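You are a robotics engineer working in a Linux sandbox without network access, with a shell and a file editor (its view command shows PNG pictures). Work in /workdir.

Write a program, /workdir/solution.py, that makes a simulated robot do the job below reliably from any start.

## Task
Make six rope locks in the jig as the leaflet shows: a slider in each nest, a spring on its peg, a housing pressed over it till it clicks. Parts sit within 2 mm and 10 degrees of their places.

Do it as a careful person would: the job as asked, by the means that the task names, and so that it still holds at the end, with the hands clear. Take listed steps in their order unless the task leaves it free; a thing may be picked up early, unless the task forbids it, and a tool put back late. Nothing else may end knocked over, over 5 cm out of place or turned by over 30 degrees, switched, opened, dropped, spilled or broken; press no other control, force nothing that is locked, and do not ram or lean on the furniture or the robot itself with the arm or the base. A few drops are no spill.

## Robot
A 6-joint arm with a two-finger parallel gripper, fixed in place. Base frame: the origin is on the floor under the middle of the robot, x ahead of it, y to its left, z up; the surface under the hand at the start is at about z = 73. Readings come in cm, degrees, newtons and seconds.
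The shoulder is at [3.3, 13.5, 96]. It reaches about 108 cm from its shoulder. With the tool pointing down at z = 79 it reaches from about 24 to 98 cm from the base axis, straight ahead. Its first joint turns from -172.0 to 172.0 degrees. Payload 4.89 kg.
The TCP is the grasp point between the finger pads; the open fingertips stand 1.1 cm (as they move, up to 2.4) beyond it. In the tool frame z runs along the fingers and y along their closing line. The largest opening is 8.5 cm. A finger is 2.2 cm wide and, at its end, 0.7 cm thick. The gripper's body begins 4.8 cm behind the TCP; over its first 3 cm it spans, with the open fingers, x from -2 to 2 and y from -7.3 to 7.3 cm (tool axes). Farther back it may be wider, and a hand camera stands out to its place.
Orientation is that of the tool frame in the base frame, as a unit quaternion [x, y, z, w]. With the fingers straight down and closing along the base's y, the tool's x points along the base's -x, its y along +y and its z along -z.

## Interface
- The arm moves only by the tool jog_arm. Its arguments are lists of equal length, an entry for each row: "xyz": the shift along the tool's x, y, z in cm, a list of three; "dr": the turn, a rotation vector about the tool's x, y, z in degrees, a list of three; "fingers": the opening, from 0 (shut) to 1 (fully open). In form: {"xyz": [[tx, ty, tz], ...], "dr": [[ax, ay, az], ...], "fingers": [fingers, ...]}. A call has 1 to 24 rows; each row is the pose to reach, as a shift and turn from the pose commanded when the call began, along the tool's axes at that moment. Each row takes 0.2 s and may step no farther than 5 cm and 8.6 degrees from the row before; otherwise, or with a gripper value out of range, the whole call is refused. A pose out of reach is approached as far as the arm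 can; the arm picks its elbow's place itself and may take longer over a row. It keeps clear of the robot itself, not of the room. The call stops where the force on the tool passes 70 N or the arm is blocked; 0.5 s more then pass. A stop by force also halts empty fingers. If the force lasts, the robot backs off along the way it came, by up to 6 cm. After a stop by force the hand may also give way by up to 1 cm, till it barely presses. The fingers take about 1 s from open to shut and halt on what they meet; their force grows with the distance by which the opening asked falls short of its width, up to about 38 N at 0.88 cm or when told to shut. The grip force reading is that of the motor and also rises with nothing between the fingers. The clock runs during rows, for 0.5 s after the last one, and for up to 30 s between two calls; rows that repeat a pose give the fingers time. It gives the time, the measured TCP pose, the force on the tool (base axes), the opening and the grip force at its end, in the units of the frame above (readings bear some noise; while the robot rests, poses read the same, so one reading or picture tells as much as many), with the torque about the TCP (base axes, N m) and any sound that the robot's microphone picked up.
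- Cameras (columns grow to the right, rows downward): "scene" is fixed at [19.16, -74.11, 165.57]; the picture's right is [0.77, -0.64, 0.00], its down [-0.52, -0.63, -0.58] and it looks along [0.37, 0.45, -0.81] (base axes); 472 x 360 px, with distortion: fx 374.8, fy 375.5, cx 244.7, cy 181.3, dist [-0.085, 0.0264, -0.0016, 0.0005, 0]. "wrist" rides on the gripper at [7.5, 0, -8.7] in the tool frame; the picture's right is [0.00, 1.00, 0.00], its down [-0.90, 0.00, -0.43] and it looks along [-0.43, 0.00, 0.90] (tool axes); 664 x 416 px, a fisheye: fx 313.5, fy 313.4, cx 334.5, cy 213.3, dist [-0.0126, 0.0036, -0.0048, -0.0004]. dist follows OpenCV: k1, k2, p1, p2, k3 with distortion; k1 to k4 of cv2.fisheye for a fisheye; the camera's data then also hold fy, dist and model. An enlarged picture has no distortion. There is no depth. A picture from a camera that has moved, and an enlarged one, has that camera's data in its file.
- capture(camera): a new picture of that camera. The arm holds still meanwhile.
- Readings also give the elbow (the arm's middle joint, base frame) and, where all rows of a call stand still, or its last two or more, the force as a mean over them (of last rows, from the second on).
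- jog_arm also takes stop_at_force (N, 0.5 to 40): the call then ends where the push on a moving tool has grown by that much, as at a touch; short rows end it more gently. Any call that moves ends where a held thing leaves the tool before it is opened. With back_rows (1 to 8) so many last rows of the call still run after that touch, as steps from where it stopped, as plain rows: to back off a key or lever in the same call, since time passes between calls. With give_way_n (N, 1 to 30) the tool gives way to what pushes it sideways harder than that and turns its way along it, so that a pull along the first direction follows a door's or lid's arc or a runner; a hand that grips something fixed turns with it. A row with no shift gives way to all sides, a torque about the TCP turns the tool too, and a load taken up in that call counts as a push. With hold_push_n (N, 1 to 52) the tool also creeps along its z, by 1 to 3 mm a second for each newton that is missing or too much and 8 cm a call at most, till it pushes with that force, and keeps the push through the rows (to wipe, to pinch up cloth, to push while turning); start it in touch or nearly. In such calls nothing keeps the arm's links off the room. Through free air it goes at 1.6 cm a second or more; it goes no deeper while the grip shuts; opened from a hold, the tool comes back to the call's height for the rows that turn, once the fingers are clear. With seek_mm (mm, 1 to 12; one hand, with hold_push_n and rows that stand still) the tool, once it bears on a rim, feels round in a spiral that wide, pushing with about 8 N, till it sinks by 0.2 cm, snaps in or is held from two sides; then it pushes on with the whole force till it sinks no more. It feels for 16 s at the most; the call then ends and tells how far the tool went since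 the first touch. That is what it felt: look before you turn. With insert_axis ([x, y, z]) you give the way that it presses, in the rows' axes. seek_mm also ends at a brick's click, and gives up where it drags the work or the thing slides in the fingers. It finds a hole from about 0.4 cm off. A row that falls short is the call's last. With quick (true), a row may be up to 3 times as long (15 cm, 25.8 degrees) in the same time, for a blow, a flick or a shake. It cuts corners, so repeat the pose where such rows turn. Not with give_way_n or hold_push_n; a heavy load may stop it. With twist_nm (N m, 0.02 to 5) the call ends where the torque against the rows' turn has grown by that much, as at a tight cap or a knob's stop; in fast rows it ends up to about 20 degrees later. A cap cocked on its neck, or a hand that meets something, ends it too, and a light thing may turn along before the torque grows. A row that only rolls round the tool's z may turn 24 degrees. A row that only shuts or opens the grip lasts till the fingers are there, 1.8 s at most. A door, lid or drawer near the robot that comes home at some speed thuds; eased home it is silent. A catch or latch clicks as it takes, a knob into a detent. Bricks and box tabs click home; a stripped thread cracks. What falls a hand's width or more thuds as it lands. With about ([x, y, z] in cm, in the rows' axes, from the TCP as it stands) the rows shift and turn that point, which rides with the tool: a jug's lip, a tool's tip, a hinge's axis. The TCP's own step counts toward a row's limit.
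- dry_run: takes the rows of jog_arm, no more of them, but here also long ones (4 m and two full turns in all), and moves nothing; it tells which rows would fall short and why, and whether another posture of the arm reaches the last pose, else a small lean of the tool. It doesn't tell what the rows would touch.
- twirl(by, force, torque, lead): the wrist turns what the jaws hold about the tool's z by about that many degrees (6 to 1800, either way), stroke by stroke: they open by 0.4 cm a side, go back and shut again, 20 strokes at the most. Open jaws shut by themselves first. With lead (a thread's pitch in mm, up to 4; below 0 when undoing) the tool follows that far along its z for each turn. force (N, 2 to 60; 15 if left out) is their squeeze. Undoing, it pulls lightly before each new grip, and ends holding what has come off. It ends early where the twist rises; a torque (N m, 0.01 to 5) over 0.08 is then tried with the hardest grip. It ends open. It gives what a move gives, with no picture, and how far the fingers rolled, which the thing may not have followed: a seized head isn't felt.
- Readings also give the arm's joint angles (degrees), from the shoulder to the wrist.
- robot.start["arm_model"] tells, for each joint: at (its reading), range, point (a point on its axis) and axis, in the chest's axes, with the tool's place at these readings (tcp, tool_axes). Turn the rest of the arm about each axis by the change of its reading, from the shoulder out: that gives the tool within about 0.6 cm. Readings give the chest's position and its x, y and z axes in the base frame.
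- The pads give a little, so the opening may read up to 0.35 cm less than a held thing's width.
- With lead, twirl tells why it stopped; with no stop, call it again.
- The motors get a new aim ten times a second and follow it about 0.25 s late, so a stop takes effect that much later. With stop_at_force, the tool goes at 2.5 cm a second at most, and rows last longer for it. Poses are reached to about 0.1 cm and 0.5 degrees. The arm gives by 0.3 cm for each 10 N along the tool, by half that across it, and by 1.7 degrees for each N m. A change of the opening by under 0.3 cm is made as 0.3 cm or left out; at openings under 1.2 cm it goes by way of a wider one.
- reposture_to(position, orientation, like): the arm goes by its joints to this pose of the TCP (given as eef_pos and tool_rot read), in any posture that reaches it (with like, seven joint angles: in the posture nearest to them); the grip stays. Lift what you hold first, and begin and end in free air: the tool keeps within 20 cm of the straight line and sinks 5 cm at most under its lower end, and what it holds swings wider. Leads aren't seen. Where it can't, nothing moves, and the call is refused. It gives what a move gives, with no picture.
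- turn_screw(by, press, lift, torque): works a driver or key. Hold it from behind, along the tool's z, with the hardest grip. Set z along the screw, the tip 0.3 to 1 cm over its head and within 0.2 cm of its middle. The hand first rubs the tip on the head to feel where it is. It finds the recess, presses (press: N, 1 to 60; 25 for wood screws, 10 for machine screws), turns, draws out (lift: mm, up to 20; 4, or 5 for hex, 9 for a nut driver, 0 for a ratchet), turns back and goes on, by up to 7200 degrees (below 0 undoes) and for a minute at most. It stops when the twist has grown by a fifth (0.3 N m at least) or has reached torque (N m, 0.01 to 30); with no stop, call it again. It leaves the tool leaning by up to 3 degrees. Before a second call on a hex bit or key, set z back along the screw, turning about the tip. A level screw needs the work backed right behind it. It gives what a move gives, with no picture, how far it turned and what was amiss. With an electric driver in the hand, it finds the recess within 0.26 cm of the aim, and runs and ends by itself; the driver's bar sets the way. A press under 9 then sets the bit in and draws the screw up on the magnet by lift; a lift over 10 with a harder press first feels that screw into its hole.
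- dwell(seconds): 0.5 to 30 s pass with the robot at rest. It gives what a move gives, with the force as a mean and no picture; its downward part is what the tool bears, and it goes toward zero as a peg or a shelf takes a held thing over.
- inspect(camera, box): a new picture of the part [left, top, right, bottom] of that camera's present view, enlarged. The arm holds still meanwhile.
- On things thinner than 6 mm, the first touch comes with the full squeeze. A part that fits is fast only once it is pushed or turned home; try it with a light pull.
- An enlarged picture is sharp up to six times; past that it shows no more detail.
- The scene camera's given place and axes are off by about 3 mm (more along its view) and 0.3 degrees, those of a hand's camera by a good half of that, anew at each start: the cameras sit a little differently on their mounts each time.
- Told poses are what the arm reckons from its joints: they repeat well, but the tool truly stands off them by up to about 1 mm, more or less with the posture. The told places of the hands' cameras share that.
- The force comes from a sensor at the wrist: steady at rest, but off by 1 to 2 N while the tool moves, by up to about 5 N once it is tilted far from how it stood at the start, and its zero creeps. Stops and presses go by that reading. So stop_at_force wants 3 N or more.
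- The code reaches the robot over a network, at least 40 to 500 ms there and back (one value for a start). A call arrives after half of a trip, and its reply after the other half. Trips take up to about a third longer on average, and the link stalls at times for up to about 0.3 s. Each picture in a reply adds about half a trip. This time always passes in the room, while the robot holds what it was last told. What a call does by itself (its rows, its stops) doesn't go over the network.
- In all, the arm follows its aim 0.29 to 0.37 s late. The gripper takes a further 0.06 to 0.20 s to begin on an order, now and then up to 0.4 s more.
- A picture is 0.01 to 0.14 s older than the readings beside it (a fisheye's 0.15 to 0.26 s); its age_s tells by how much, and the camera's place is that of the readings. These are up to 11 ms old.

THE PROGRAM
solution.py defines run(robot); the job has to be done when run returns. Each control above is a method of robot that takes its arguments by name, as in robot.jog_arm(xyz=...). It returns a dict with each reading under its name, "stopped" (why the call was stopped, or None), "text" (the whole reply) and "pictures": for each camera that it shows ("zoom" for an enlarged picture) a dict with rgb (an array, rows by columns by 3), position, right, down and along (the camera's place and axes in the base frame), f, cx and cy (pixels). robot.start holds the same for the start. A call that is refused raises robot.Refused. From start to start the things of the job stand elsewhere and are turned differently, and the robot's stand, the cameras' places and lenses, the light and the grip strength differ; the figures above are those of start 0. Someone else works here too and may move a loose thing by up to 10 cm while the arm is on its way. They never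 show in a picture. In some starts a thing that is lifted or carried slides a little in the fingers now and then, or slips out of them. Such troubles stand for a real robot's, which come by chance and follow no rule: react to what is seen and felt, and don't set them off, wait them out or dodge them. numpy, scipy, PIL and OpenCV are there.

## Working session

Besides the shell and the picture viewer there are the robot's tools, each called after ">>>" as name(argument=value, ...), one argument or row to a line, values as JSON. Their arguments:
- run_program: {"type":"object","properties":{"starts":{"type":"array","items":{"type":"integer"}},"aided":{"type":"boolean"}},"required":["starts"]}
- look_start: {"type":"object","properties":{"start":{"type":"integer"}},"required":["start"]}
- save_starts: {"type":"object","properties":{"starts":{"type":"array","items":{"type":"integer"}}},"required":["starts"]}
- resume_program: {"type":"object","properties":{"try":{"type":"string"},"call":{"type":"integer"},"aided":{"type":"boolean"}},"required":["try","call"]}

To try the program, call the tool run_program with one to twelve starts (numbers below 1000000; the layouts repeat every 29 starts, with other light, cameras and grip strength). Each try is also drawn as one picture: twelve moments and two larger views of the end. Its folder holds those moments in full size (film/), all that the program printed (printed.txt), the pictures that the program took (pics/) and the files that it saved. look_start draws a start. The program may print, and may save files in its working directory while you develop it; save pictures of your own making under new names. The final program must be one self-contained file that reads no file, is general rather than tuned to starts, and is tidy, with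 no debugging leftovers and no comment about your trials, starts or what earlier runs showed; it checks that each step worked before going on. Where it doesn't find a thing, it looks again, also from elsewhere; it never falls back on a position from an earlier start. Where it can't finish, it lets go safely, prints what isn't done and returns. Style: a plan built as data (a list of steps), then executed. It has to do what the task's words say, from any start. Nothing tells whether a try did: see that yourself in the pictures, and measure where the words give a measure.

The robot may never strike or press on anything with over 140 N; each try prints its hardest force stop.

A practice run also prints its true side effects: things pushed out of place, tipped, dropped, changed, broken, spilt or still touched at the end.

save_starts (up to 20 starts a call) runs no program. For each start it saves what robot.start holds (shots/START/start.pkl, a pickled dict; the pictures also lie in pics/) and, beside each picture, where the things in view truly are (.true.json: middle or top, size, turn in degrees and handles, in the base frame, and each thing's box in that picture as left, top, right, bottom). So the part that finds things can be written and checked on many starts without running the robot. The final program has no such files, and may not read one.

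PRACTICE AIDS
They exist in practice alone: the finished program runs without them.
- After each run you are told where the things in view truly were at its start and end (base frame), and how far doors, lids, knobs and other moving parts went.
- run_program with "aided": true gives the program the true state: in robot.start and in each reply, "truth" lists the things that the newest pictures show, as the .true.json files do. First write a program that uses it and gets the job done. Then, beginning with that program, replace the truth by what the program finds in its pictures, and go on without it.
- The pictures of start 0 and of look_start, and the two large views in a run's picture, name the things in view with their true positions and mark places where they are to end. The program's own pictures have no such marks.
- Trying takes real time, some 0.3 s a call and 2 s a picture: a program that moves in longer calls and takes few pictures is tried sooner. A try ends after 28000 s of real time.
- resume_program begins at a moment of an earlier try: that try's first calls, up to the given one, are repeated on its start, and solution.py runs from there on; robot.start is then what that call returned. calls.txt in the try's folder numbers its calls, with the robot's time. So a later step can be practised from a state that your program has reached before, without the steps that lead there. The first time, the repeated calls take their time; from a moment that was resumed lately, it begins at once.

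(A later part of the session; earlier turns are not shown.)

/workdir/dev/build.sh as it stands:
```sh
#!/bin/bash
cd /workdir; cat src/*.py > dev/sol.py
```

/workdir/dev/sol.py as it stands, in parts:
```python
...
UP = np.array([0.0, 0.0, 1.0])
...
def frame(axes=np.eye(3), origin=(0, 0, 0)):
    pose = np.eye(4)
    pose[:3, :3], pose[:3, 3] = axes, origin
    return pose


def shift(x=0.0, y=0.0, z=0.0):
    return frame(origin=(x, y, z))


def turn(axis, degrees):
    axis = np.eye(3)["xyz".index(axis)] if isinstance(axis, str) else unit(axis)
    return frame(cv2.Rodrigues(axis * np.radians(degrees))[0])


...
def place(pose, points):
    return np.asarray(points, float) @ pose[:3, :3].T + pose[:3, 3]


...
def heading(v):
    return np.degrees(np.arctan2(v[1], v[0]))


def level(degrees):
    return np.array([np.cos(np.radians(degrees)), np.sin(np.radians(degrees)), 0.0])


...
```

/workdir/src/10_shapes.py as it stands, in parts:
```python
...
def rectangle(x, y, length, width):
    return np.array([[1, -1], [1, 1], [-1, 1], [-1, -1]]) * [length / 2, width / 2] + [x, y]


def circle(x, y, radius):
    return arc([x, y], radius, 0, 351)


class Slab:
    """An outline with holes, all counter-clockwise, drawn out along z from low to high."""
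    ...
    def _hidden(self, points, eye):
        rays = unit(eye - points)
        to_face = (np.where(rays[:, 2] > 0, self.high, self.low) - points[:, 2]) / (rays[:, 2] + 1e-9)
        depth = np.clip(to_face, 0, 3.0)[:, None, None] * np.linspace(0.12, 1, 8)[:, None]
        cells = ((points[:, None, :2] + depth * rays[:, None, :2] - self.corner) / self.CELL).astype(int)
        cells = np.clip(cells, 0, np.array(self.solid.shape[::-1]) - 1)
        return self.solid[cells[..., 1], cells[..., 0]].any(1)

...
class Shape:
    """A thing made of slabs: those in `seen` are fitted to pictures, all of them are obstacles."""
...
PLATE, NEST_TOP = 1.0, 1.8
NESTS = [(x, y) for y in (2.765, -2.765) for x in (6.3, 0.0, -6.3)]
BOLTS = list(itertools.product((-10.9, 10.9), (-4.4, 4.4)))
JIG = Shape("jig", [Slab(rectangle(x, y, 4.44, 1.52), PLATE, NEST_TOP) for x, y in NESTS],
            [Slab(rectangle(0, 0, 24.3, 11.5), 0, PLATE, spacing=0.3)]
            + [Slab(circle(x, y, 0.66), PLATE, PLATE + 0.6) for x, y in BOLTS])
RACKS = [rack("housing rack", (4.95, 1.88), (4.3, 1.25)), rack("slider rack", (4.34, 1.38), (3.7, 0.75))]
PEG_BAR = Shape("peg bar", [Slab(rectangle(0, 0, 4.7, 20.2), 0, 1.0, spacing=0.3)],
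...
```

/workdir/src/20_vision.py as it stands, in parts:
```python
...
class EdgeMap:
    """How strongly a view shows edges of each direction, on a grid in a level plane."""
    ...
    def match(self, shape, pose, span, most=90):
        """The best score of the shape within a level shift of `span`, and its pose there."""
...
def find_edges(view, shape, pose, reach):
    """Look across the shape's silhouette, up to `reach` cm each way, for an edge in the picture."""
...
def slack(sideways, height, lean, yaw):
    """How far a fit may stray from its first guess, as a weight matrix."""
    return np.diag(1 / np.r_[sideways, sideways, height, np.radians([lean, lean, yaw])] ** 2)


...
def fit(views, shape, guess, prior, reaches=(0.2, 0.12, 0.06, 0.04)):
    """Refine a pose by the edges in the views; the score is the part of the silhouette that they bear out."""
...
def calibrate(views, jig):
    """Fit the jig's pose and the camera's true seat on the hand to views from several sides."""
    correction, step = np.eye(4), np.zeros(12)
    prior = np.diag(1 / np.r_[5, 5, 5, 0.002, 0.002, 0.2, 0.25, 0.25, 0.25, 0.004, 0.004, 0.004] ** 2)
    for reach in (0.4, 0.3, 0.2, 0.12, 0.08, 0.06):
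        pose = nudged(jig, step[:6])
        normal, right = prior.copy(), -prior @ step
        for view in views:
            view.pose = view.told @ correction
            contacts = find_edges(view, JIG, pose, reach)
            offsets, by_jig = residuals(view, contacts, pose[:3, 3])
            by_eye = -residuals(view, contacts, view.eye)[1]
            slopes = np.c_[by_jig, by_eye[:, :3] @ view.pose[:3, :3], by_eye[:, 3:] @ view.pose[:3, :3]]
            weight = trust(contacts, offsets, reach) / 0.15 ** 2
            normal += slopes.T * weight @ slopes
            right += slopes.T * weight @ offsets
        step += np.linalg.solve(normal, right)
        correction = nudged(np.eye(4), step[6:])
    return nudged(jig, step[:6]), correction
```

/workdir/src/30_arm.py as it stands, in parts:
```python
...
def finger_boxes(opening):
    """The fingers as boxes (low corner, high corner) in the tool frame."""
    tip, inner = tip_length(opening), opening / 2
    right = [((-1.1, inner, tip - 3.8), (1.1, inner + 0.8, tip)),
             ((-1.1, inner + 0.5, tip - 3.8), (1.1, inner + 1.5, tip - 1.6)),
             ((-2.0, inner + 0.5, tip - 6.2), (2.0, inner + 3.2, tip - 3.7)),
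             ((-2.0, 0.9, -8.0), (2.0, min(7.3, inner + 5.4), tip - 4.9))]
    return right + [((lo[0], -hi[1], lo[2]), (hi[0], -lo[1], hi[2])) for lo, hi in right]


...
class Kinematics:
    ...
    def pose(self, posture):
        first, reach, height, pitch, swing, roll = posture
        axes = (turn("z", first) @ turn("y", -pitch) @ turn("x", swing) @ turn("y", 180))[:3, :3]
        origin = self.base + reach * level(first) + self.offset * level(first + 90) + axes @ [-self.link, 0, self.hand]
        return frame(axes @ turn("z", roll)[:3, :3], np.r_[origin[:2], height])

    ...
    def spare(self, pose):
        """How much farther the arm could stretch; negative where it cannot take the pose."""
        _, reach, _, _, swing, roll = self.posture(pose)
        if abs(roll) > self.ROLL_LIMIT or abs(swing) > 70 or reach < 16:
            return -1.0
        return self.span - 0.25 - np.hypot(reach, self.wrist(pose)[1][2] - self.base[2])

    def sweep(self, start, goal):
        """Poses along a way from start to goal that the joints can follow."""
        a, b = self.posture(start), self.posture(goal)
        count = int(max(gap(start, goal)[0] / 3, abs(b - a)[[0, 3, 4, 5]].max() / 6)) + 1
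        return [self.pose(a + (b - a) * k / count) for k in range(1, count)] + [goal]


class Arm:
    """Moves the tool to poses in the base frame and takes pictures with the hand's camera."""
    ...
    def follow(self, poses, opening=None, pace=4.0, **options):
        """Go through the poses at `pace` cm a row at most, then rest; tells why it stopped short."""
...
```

View /tmp/a.png

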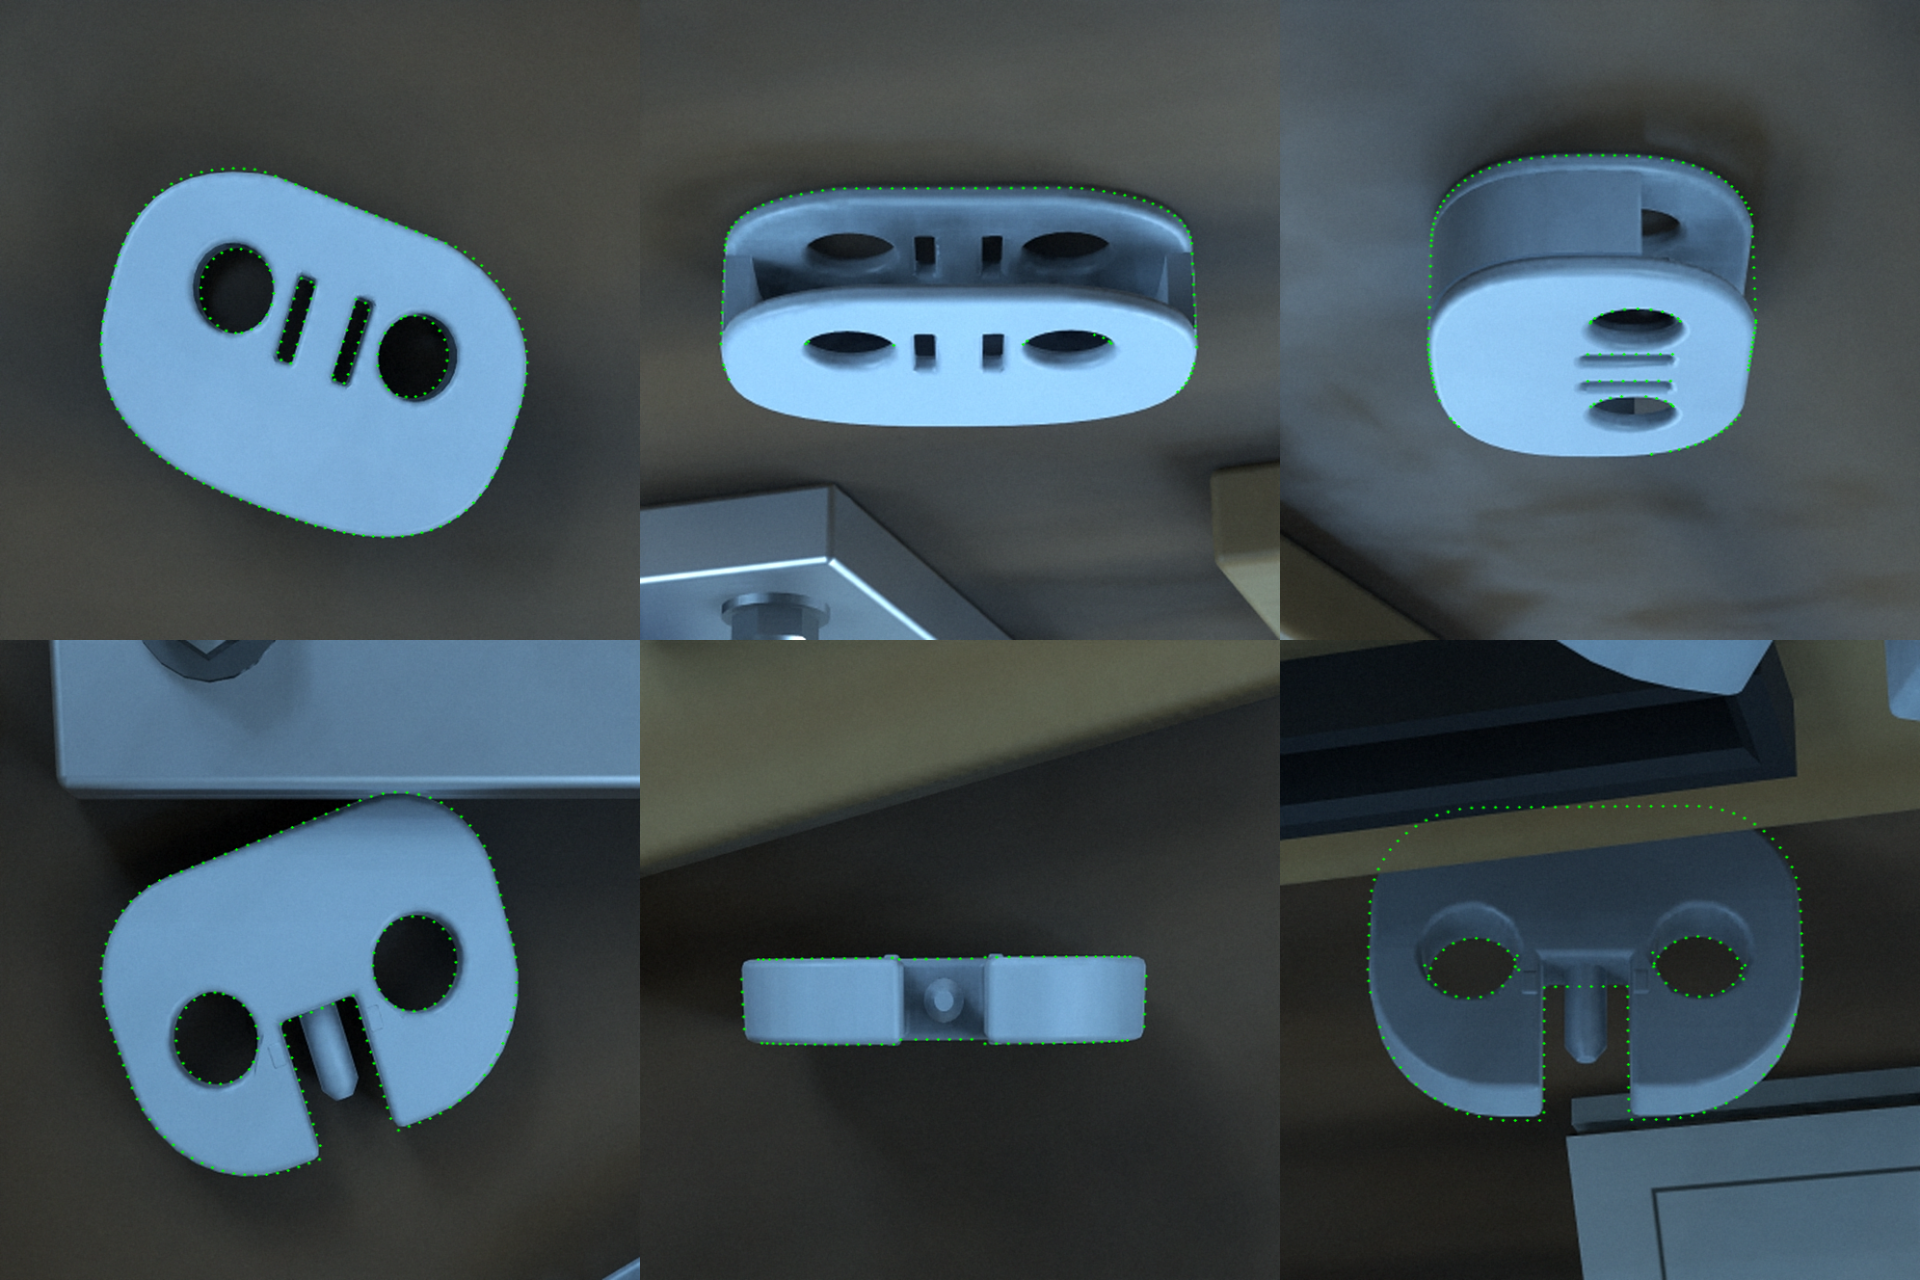

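View /tmp/b.png

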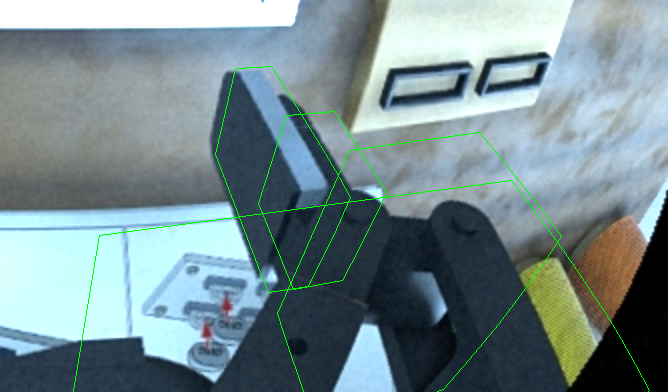

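```bash
cd /workdir/src && python3 - <<'E'
import re
s=open('10_shapes.py').read()
s=s.replace("""        to_face = (np.where(rays[:, 2] > 0, self.high, self.low) - points[:, 2]) / (rays[:, 2] + 1e-9)
""","""        faces = np.where(rays[:, 2] > 0, self.high - self.rounding, self.low + self.rounding)
        to_face = (faces - points[:, 2]) / (rays[:, 2] + 1e-9)
""")
s=s.replace("""        return self.solid[cells[..., 1], cells[..., 0]].any(1)""","""        return self.solid[cells[..., 1], cells[..., 0]].any(1) & (to_face > 0.01)""")
s=s.replace("""JIG = Shape("jig", [Slab(rectangle(x, y, 4.44, 1.52), PLATE, NEST_TOP) for x, y in NESTS],
            [Slab(rectangle(0, 0, 24.3, 11.5), 0, PLATE, spacing=0.3)]
            + [Slab(circle(x, y, 0.66), PLATE, PLATE + 0.6) for x, y in BOLTS])
""","""NEST_WALLS = Shape("nests", [Slab(rectangle(x, y, 4.44, 1.52), PLATE, NEST_TOP) for x, y in NESTS])
JIG = Shape("jig", NEST_WALLS.seen + [Slab(rectangle(0, 0, 24.3, 11.5), 0, PLATE, spacing=0.2)],
            [Slab(circle(x, y, 0.66), PLATE, PLATE + 0.6) for x, y in BOLTS])
""")
open('10_shapes.py','w').write(s)
s=open('20_vision.py').read()
s=s.replace("contacts = find_edges(view, JIG, pose, reach)","contacts = find_edges(view, NEST_WALLS, pose, reach)")
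open('20_vision.py','w').write(s)
s=open('30_arm.py').read()
s=s.replace("(1.1, inner + 1.5, tip - 1.6)","(1.1, inner + 1.4, tip - 1.2)")
open('30_arm.py','w').write(s)
E
cd /workdir; dev/build.sh; cat > dev/hooks.py <<'E'
import pickle, time, numpy as np
import sol
LOG=dict(views=[],truth={},notes={})
def install():
    orig=sol.Arm.look
    def look(self,point,half,blinds=(),**k):
        v=orig(self,point,half,blinds,**k)
        import inspect
        LOG['views'].append(dict(tag=inspect.stack()[1].function,tool=v.tool,width=self.width,corr=self.correction.copy(),point=np.array(point),free=np.packbits(v.free)))
        return v
    sol.Arm.look=look
def note_truth(r):
    for t in r.get('truth',[]) or []: LOG['truth'][(t['name'],tuple(t['centre']))]=t
def save(): pickle.dump(LOG,open('log.pkl','wb'))
class Spy:
    def __init__(s,robot): s._r=robot; s.start=robot.start; s.Refused=robot.Refused; note_truth(robot.start); s.n=0
    def __getattr__(s,k):
        f=getattr(s._r,k)
        def g(**a):
            r=f(**a); s.n+=1; note_truth(r); s.last=r; return r
        return g
E
cat > solution.py <<'E'
import sys,time; sys.path.insert(0,'/workdir/dev')
from sol import *
import hooks; hooks.install()
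def view_pose(arm,point,dist,facing,slant=25.0,tilts=(0,-10,-20,-30)):
    """tool pose whose camera sees point at dist, `slant` deg off the vertical, looking along `facing`"""
    for tilt in tilts:
        R=(turn('z',facing)@turn('y',180+tilt))
        ray=level(facing)*np.sin(np.radians(slant-tilt))-UP*np.cos(np.radians(slant-tilt))
        T=frame(R[:3,:3],point-ray*dist-R[:3,:3]@arm.mount[:3,3])
        if arm.kinematics.spare(T)>0.5: return T
def run(robot):
    robot=hooks.Spy(robot); t0=time.time()
    arm=Arm(robot); K=arm.kinematics
    def go(T):
        s=arm.follow(K.sweep(arm.aim,T)+[T])
        if s: print('STOP',s)
    sc=robot.start['pictures']['scene']
    hit=sc['position']+sc['along']*(73-sc['position'][2])/sc['along'][2]
    az=heading(hit-K.base)
    go(view_pose(arm,hit,52,az,18))
    v=arm.look(hit,34)
    em=EdgeMap(v,74.4,0.25)
    s,jig=max((em.match(JIG,shift(hit[0],hit[1],73)@turn('z',az-90+y),22,200) for y in range(-90,90,2)),key=lambda m:m[0])
    f=fit([v],JIG,jig,slack(1,0.3,0.1,5),(0.5,0.3,0.2)); jig=f.pose
    print('jig',round(s,2),round(f.score,2),jig[:3,3].round(2),heading(jig[:3,0]).round(1),time.time()-t0)
    c=jig[:3,3]+[0,0,1.4]; az=heading(c-K.base); views=[]
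    for d,sl,ti in ((0,12,0),(80,12,0),(-80,12,0),(-150,12,0),(0,12,-25)):
        T=view_pose(arm,c,24,az+d,sl,(ti,))
        if T is None: print('skip',d); continue
        go(T); views.append(arm.look(c,9.5))
    jig,corr=calibrate(views,jig); arm.correction=corr
    print('cal',jig[:3,3].round(2),heading(jig[:3,0]).round(2),corr[:3,3].round(2),Rotation.from_matrix(corr[:3,:3]).as_rotvec(degrees=True).round(2))
    for v in views:
        v.pose=v.told@corr; f=fit([v],NEST_WALLS,jig,slack(1,1,0.1,5)); print('   ',round(f.score,2),(f.pose[:3,3]-jig[:3,3]).round(2),round(heading(f.pose[:3,0])-heading(jig[:3,0]),2))
    hooks.LOG['notes']['jig']=jig
    for j,vv in enumerate((7,-14)):
        for uu in (-36,-18,0,18,36)[::1-2*j]:
            P=place(jig,[uu,vv,1]); T=view_pose(arm,P,36,heading(P-K.base),20)
            if T is None: print('skip',uu,vv); continue
            go(T); arm.look(P,13)
    print('t',round(time.time()-t0),len(hooks.LOG['truth']))
    hooks.save()
E
df -h /workdir | tail -1
```

```text
/dev/vda        252G  1.5G   80G   2% /
```

>>> run_program(
  starts=[0,3,19],
  aided=true,
)

```text
start 0: the program ran to its end; ended at 59 s after 34 calls; force stops 0; side effects: none; picture: runs/008_start0/film.png
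truly, at the start (base frame, cm): rope lock slider middle [65.4, -39.1, 73.3], turned -71.0 degrees; rope lock spring middle [43.0, -34.1, 74.0], turned 56.0 degrees; rope lock slider middle [67.9, -48.6, 74.3], turned -104.0 degrees; rope lock slider middle [55.3, -25.9, 75.3], turned -32.0 degrees; rope lock slider middle [54.4, -32.7, 75.3], turned 2.0 degrees; rope lock slider middle [60.6, -16.9, 75.3], turned -102.0 degrees; rope lock spring middle [70.0, -42.9, 74.0], turned 85.0 degrees; rope lock slider middle [59.8, -45.4, 75.5], turned 61.0 degrees; rope lock spring middle [67.8, -57.6, 74.0], turned -40.0 degrees; rope lock housing middle [58.5, -9.7, 74.8], turned 71.0 degrees; rope lock housing middle [47.1, -13.6, 73.6], turned 71.0 degrees; rope lock housing middle [40.6, -17.8, 73.6], turned -11.0 degrees; rope lock housing middle [68.7, -34.9, 73.6], turned 121.0 degrees; rope lock housing middle [59.7, 9.0, 73.6], turned 39.0 degrees; rope lock housing middle [47.3, -26.2, 73.6], turned -141.0 degrees; housing rack middle [61.3, -5.9, 73.9], turned -89.0 degrees
truly, at the end (base frame, cm): rope lock slider middle [65.4, -39.1, 73.3], turned -71.0 degrees; rope lock spring middle [43.0, -34.1, 74.0], turned 56.0 degrees; rope lock slider middle [67.9, -48.6, 74.3], turned -104.0 degrees; rope lock spring middle [43.2, -59.1, 74.0], turned 7.0 degrees; rope lock slider middle [55.3, -25.9, 75.3], turned -32.0 degrees; rope lock slider middle [54.4, -32.7, 75.3], turned 2.0 degrees; rope lock spring middle [49.2, -60.4, 74.0], turned -168.0 degrees; rope lock slider middle [60.6, -16.9, 75.3], turned -102.0 degrees; rope lock spring middle [70.0, -42.9, 74.0], turned 85.0 degrees; rope lock slider middle [59.8, -45.4, 75.5], turned 61.0 degrees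; rope lock spring middle [67.8, -57.6, 74.0], turned -40.0 degrees; rope lock housing middle [58.5, -9.7, 74.8], turned 71.0 degrees; rope lock housing middle [47.1, -13.6, 73.6], turned 71.0 degrees; rope lock housing middle [40.6, -17.8, 73.6], turned -11.0 degrees; rope lock housing middle [68.7, -34.9, 73.6], turned 121.0 degrees; rope lock housing middle [59.7, 9.0, 73.6], turned 39.0 degrees
jig 0.96 0.64 [ 57.94 -29.05  72.98] -89.8 3.4640023708343506
cal [ 58.02 -29.02  73.03] -89.94 [ 0.09 -0.02  0.05] [-0.04  0.05  0.12]
    0.94 [-0.    0.01  0.02] 0.0
    0.94 [ 0.01 -0.02 -0.02] -0.01
    0.93 [ 0.    0.01 -0.02] 0.01
    0.95 [-0.01 -0.01 -0.  ] 0.01
    0.92 [ 0.    0.01 -0.  ] -0.03
t 40 22

start 3: the program ran to its end; ended at 59 s after 34 calls; force stops 0; side effects: none; picture: runs/008_start3/film.png
truly, at the start (base frame, cm): rope lock slider middle [109.1, 1.8, 74.3], turned 110.0 degrees; rope lock slider middle [66.1, 14.9, 74.3], turned -135.0 degrees; rope lock slider middle [72.9, 40.6, 74.3], turned 103.0 degrees; rope lock slider middle [68.9, 6.6, 74.3], turned -119.0 degrees; rope lock slider middle [109.9, 6.8, 74.3], turned -98.0 degrees; rope lock slider middle [90.4, 2.6, 75.5], turned 152.0 degrees; rope lock spring middle [74.5, 21.6, 75.0], turned -80.0 degrees; rope lock housing middle [44.2, 18.9, 73.6], turned 97.0 degrees; rope lock housing middle [70.0, 12.8, 73.6], turned -47.0 degrees; rope lock housing middle [82.7, 31.2, 73.6], turned 100.0 degrees; rope lock housing middle [41.4, 37.5, 73.6], turned -67.0 degrees; rope lock housing middle [78.7, 26.7, 74.3], turned 101.0 degrees; rope lock housing middle [63.8, 32.5, 74.6], turned -38.0 degrees
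truly, at the end (base frame, cm): rope lock slider middle [109.1, 1.8, 74.3], turned 110.0 degrees; rope lock spring middle [101.8, -0.9, 74.0], turned -177.0 degrees; rope lock slider middle [66.1, 14.9, 74.3], turned -135.0 degrees; rope lock spring middle [80.2, 22.4, 75.0], turned 90.0 degrees; rope lock slider middle [72.9, 40.6, 74.3], turned 103.0 degrees; rope lock spring middle [78.8, -6.3, 74.0], turned 13.0 degrees; rope lock slider middle [68.9, 6.6, 74.3], turned -119.0 degrees; rope lock spring middle [75.0, 7.3, 74.0], turned -51.0 degrees; rope lock slider middle [109.9, 6.8, 74.3], turned -98.0 degrees; rope lock spring middle [75.4, 18.4, 75.0], turned 176.0 degrees; rope lock slider middle [90.4, 2.6, 75.5], turned 152.0 degrees; rope lock spring middle [74.5, 21.6, 75.0], turned -80.0 degrees; rope lock housing middle [44.2, 18.9, 73.6], turned 97.0 degrees; rope lock housing middle [70.0, 12.8, 73.6], turned -47.0 degrees; rope lock housing middle [82.7, 31.2, 73.6], turned 100.0 degrees; rope lock housing middle [41.4, 37.5, 73.6], turned -67.0 degrees
jig 0.95 0.57 [72.04 23.67 73.44] -44.7 3.5432052612304688
cal [72.12 23.75 73.  ] -45.03 [-0.06 -0.18  0.34] [-0.02  0.15  0.24]
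    0.91 [0.01 0.   0.02] -0.02
    0.52 [ 0.03 -0.08  0.03] -0.1
    0.71 [-0.01  0.    0.02] -0.01
    0.35 [-0.08  0.03 -0.5 ] -0.21
    0.82 [-0.    0.02 -0.01] 0.11
t 40 24

start 19: the program ran to its end; ended at 57 s after 34 calls; force stops 0; side effects: none; picture: runs/008_start19/film.png
truly, at the start (base frame, cm): rope lock slider middle [74.9, -75.3, 74.3], turned -137.0 degrees; rope lock slider middle [53.3, -50.5, 74.3], turned -6.0 degrees; rope lock slider middle [84.1, -59.5, 74.3], turned 148.0 degrees; rope lock slider middle [58.7, -77.5, 74.3], turned 89.0 degrees; rope lock slider middle [63.7, -64.8, 73.3], turned 17.0 degrees; rope lock slider middle [51.3, -42.4, 74.3], turned 58.0 degrees; rope lock housing middle [76.1, -5.9, 73.6], turned -8.0 degrees; rope lock housing middle [67.6, -40.6, 74.6], turned -77.0 degrees; rope lock housing middle [82.1, -40.5, 73.6], turned 1.0 degrees; rope lock housing middle [62.2, -36.3, 74.6], turned 60.0 degrees; rope lock housing middle [68.3, -12.3, 74.3], turned -75.0 degrees; rope lock housing middle [74.3, 2.3, 73.6], turned 53.0 degrees
truly, at the end (base frame, cm): rope lock slider middle [74.9, -75.3, 74.3], turned -137.0 degrees; rope lock spring middle [57.4, -51.7, 74.0], turned 78.0 degrees; rope lock slider middle [53.3, -50.5, 74.3], turned -6.0 degrees; rope lock spring middle [58.7, -43.3, 74.0], turned 148.0 degrees; rope lock slider middle [84.1, -59.5, 74.3], turned 148.0 degrees; rope lock spring middle [81.4, -48.7, 74.0], turned 130.0 degrees; rope lock slider middle [58.7, -77.5, 74.3], turned 89.0 degrees; rope lock spring middle [79.6, -53.2, 74.0], turned 62.0 degrees; rope lock slider middle [63.7, -64.8, 73.3], turned 17.0 degrees; rope lock spring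 middle [71.6, -43.3, 75.0], turned 0.0 degrees; rope lock slider middle [51.3, -42.4, 74.3], turned 58.0 degrees; rope lock spring middle [52.7, -64.0, 74.0], turned 93.0 degrees; rope lock housing middle [76.1, -5.9, 73.6], turned -8.0 degrees; rope lock housing middle [67.6, -40.6, 74.6], turned -77.0 degrees; rope lock housing middle [82.1, -40.5, 73.6], turned 1.0 degrees; rope lock housing middle [62.2, -36.3, 74.6], turned 60.0 degrees
jig 0.94 0.58 [ 68.   -34.24  73.15] -89.9 3.3960928916931152
cal [ 68.   -34.05  73.1 ] -89.89 [ 0.04 -0.13  0.01] [0.03 0.05 0.09]
    0.88 [-0.01 -0.01 -0.01] 0.0
    0.89 [ 0.01  0.   -0.02] -0.02
    0.88 [ 0.  0. -0.] 0.04
    0.85 [-0.01 -0.02 -0.01] 0.03
    0.8 [ 0.02  0.03 -0.02] -0.03
t 39 27
```

```bash
cd /workdir; ls; ls src dev runs; cat dev/build.sh; cat src/00_head.py src/10_shapes.py
```

```text
dev
pics
runs
shots
solution.py
src
start0
dev:
__pycache__
build.sh
hooks.py
lib.py
mont.py
off.py
sol.py

runs:
002_start0
003_start0
004_start12
004_start18
004_start19
004_start3
004_start7
005_start0
006_start0
007_start0
008_start0
008_start19
008_start3

src:
00_head.py
10_shapes.py
20_vision.py
30_arm.py
#!/bin/bash
cd /workdir; cat src/*.py > dev/sol.py
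"""Assemble six rope locks in the jig: sliders first, then springs, then housings.

Things are found by fitting outline models to pictures of the hand's camera. A part that
lies flat, leans or stands far off is first set down upright on a free spot of the table.
Lengths are in cm, angles in degrees, poses are 4 x 4 matrices in the base frame.
A part's own frame has x along its length, y up as it sits in the jig, z through its faces.
"""
import itertools
from dataclasses import dataclass, field

import cv2
import numpy as np
from scipy import ndimage
from scipy.spatial.transform import Rotation

TABLE_GUESS = 73.0
UP = np.array([0.0, 0.0, 1.0])


class Setback(Exception):
    """An action did not work out; the step may be tried again."""


# ---------------------------------------------------------------- poses

def unit(v):
    v = np.asarray(v, float)
    return v / np.maximum(np.linalg.norm(v, axis=-1, keepdims=True), 1e-12)


def frame(axes=np.eye(3), origin=(0, 0, 0)):
    pose = np.eye(4)
    pose[:3, :3], pose[:3, 3] = axes, origin
    return pose


def shift(x=0.0, y=0.0, z=0.0):
    return frame(origin=(x, y, z))


def turn(axis, degrees):
    axis = np.eye(3)["xyz".index(axis)] if isinstance(axis, str) else unit(axis)
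    return frame(cv2.Rodrigues(axis * np.radians(degrees))[0])


def inverse(pose):
    return frame(pose[:3, :3].T, -pose[:3, :3].T @ pose[:3, 3])


def place(pose, points):
    return np.asarray(points, float) @ pose[:3, :3].T + pose[:3, 3]


def nudged(pose, step):
    """The pose shifted by step[:3] and turned by the rotation vector step[3:] about its origin."""
    return frame(cv2.Rodrigues(np.asarray(step[3:], float))[0] @ pose[:3, :3], pose[:3, 3] + step[:3])


def raised(pose, height):
    return shift(z=height) @ pose


def angle_between(a, b):
    return np.degrees(np.arccos(np.clip(unit(a) @ unit(b), -1, 1)))


def heading(v):
    return np.degrees(np.arctan2(v[1], v[0]))


def level(degrees):
    return np.array([np.cos(np.radians(degrees)), np.sin(np.radians(degrees)), 0.0])


def wrapped(degrees):
    return (degrees + 180) % 360 - 180


def gap(a, b):
    """Distance and angle between two poses."""
    cosine = (np.trace(a[:3, :3].T @ b[:3, :3]) - 1) / 2
    return np.linalg.norm(a[:3, 3] - b[:3, 3]), np.degrees(np.arccos(np.clip(cosine, -1, 1)))


def blend(a, b, share):
    rotvec = Rotation.from_matrix(b[:3, :3] @ a[:3, :3].T).as_rotvec()
    return nudged(a, share * np.r_[b[:3, 3] - a[:3, 3], rotvec])


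def apart(a, b):
    """Horizontal distance between two poses."""
    return np.linalg.norm(a[:2, 3] - b[:2, 3])


STANDING = turn("x", 90)


# ---------------------------------------------------------------- shapes

def arc(centre, radii, start, stop, power=2.0):
    angles = np.radians(np.linspace(start, stop, 40))
    c, s = np.cos(angles), np.sin(angles)
    return centre + np.c_[np.sign(c) * abs(c) ** (2 / power), np.sign(s) * abs(s) ** (2 / power)] * radii


def mirrored(right_half):
    return np.vstack([right_half, right_half[::-1] * [-1, 1]])


def rectangle(x, y, length, width):
    return np.array([[1, -1], [1, 1], [-1, 1], [-1, -1]]) * [length / 2, width / 2] + [x, y]


def circle(x, y, radius):
    return arc([x, y], radius, 0, 351)


class Slab:
    """An outline with holes, all counter-clockwise, drawn out along z from low to high."""
    CELL = 0.02

    def __init__(self, outline, low, high, holes=(), rounding=0.0, spacing=0.1):
        self.outline, self.holes = outline, holes
        self.low, self.high, self.rounding, self.spacing = low, high, rounding, spacing
        rims = [self._sample(loop) for loop in [outline] + [hole[::-1] for hole in holes]]
        self.rim, self.normal = (np.vstack([rim[k] for rim in rims]) for k in (0, 1))
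        starts = np.cumsum([0] + [len(rim[0]) for rim in rims])
        self.following = np.concatenate([np.roll(np.arange(a, b), -1) for a, b in zip(starts, starts[1:])])
        self.in_hole = np.arange(len(self.rim)) >= starts[1]
        self.corner = outline.min(0) - 0.1
        self.solid = np.zeros(np.ceil((outline.max(0) + 0.1 - self.corner) / self.CELL).astype(int)[::-1], np.uint8)
        for loop, value in [(outline, 1)] + [(hole, 0) for hole in holes]:
            cv2.fillPoly(self.solid, [np.round((loop - self.corner) / self.CELL).astype(np.int32)], value)
        self.solid = cv2.erode(self.solid, np.ones((5, 5), np.uint8))

    def _sample(self, loop):
        closed = np.vstack([loop, loop[:1]])
        run = np.r_[0, np.cumsum(np.linalg.norm(np.diff(closed, axis=0), axis=1))]
        count = int(run[-1] / self.spacing)
        stations = (np.arange(count) + 0.5) * run[-1] / count

        def at(s):
            return np.c_[np.interp(s % run[-1], run, closed[:, 0]), np.interp(s % run[-1], run, closed[:, 1])]
        tangent = unit(at(stations + 0.03) - at(stations - 0.03))
        return at(stations), np.c_[tangent[:, 1], -tangent[:, 0]]

    def _hidden(self, points, eye):
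        rays = unit(eye - points)
        faces = np.where(rays[:, 2] > 0, self.high - self.rounding, self.low + self.rounding)
        to_face = (faces - points[:, 2]) / (rays[:, 2] + 1e-9)
        depth = np.clip(to_face, 0, 3.0)[:, None, None] * np.linspace(0.12, 1, 8)[:, None]
        cells = ((points[:, None, :2] + depth * rays[:, None, :2] - self.corner) / self.CELL).astype(int)
        cells = np.clip(cells, 0, np.array(self.solid.shape[::-1]) - 1)
        return self.solid[cells[..., 1], cells[..., 0]].any(1) & (to_face > 0.01)

    def edges(self, eye):
        """Silhouette points seen from the eye and, for each, the direction away from the material."""
        r, count = self.rounding, len(self.rim)
        core = np.c_[self.rim - r * self.normal, np.zeros(count)]
        normal = np.c_[self.normal, np.zeros(count)]
        tangent = np.c_[-normal[:, 1], normal[:, 0], np.zeros(count)]
        wall_seen = np.sum(normal * (eye - core), 1) > 0
        points, tangents, away = [], [], []
        for side, z in ((1, self.high - r), (-1, self.low + r)):
            chosen = wall_seen != (side * (eye[2] - z) > 0)
            points.append(core[chosen] + z * UP)
            tangents.append(tangent[chosen])
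            away.append(normal[chosen] + side * UP)
        turning = np.flatnonzero(wall_seen != wall_seen[self.following])
        smooth = np.sum(normal[turning] * normal[self.following[turning]], 1) > 0.9
        turning = turning[smooth & ~self.in_hole[turning]]
        for z in np.arange(self.low + r + 0.05, self.high - r, self.spacing):
            points.append(core[turning] + z * UP)
            tangents.append(np.tile(UP, (len(turning), 1)))
            away.append(normal[turning])
        points, tangents, away = np.vstack(points), np.vstack(tangents), np.vstack(away)
        across = unit(np.cross(tangents, eye - points))
        across *= np.sign(np.sum(across * away, 1))[:, None]
        points = points + r * across
        length = np.linalg.norm(np.cross(tangents, unit(eye - points)), axis=1)
        shown = ~self._hidden(points, eye) & (length > 0.4)
        return points[shown], across[shown]

    def corners(self):
        return np.vstack([np.c_[self.outline, np.full(len(self.outline), z)] for z in (self.low, self.high)])


class Shape:
    """A thing made of slabs: those in `seen` are fitted to pictures, all of them are obstacles."""

    def __init__(self, name, seen, unseen=()):
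        self.name, self.seen, self.slabs = name, list(seen), list(seen) + list(unseen)
        self.hull = np.vstack([slab.corners() for slab in self.slabs])
        self.half = self.hull.max(0)

    def edges(self, eye):
        found = [slab.edges(eye) for slab in self.seen]
        return np.vstack([f[0] for f in found]), np.vstack([f[1] for f in found])


class Coil:
    """The spring, seen as a cylinder about its y axis."""
    name, radius, length = "spring", 0.31, 2.1

    def __init__(self):
        ring = circle(0, 0, self.radius)[::2]
        self.hull = np.vstack([np.c_[ring[:, 0], np.full(len(ring), y), ring[:, 1]]
                               for y in (-self.length / 2, self.length / 2)])
        self.half = self.hull.max(0)
        self.slab = Slab(circle(0, 0, self.radius), -self.length / 2, self.length / 2, spacing=0.06)

    def edges(self, eye):
        points, away = self.slab.edges(place(STANDING, eye))
        return points @ STANDING[:3, :3], away @ STANDING[:3, :3]


def frames_on_board(spots, outer, inner, low, high):
    return [Slab(rectangle(x, y, *outer), low, high, [rectangle(x, y, *inner)], spacing=0.15) for x, y in spots]


def rack(name, outer, inner):
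    spots = itertools.product((-3.09, 3.09), (-5.56, 0, 5.56))
    board = Slab(rectangle(0, 0, 13.2, 16.4), 0, 1.2, spacing=0.3)
    return Shape(name, [board] + frames_on_board(spots, outer, inner, 1.2, 1.8))


SLOT_FLOOR = 0.11
SLIDER = Shape("slider", [Slab(
    mirrored(np.vstack([arc([0.90, -0.41], 0.88, -90, 0), arc([0.60, 0.11], 1.18, 0, 90),
                        [[0.35, 1.29], [0.35, SLOT_FLOOR]]])),
    -0.325, 0.325, [circle(x, 0.045, 0.385) for x in (-0.94, 0.94)], rounding=0.05)])
HOUSING = Shape("housing", [Slab(
    mirrored(np.vstack([np.maximum(arc([0, -0.04], [2.08, 1.455], -90, 0, 2.72), -1.415),
                        arc([0, -0.04], [2.08, 1.455], 0, 90, 2.72)])),
    -0.55, 0.55, [circle(x, -0.39, 0.385) for x in (-0.94, 0.94)]
    + [rectangle(x, -0.32, 0.17, 0.78) for x in (-0.295, 0.295)], rounding=0.07)])
SPRING = Coil()

PLATE, NEST_TOP = 1.0, 1.8
NESTS = [(x, y) for y in (2.765, -2.765) for x in (6.3, 0.0, -6.3)]
BOLTS = list(itertools.product((-10.9, 10.9), (-4.4, 4.4)))
NEST_WALLS = Shape("nests", [Slab(rectangle(x, y, 4.44, 1.52), PLATE, NEST_TOP) for x, y in NESTS])
JIG = Shape("jig", NEST_WALLS.seen + [Slab(rectangle(0, 0, 24.3, 11.5), 0, PLATE, spacing=0.2)],
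            [Slab(circle(x, y, 0.66), PLATE, PLATE + 0.6) for x, y in BOLTS])
RACKS = [rack("housing rack", (4.95, 1.88), (4.3, 1.25)), rack("slider rack", (4.34, 1.38), (3.7, 0.75))]
PEG_BAR = Shape("peg bar", [Slab(rectangle(0, 0, 4.7, 20.2), 0, 1.0, spacing=0.3)],
                [Slab(circle(0, y, 0.16), 1.0, 1.7) for y in np.arange(-2.5, 3) * 3.22])
```

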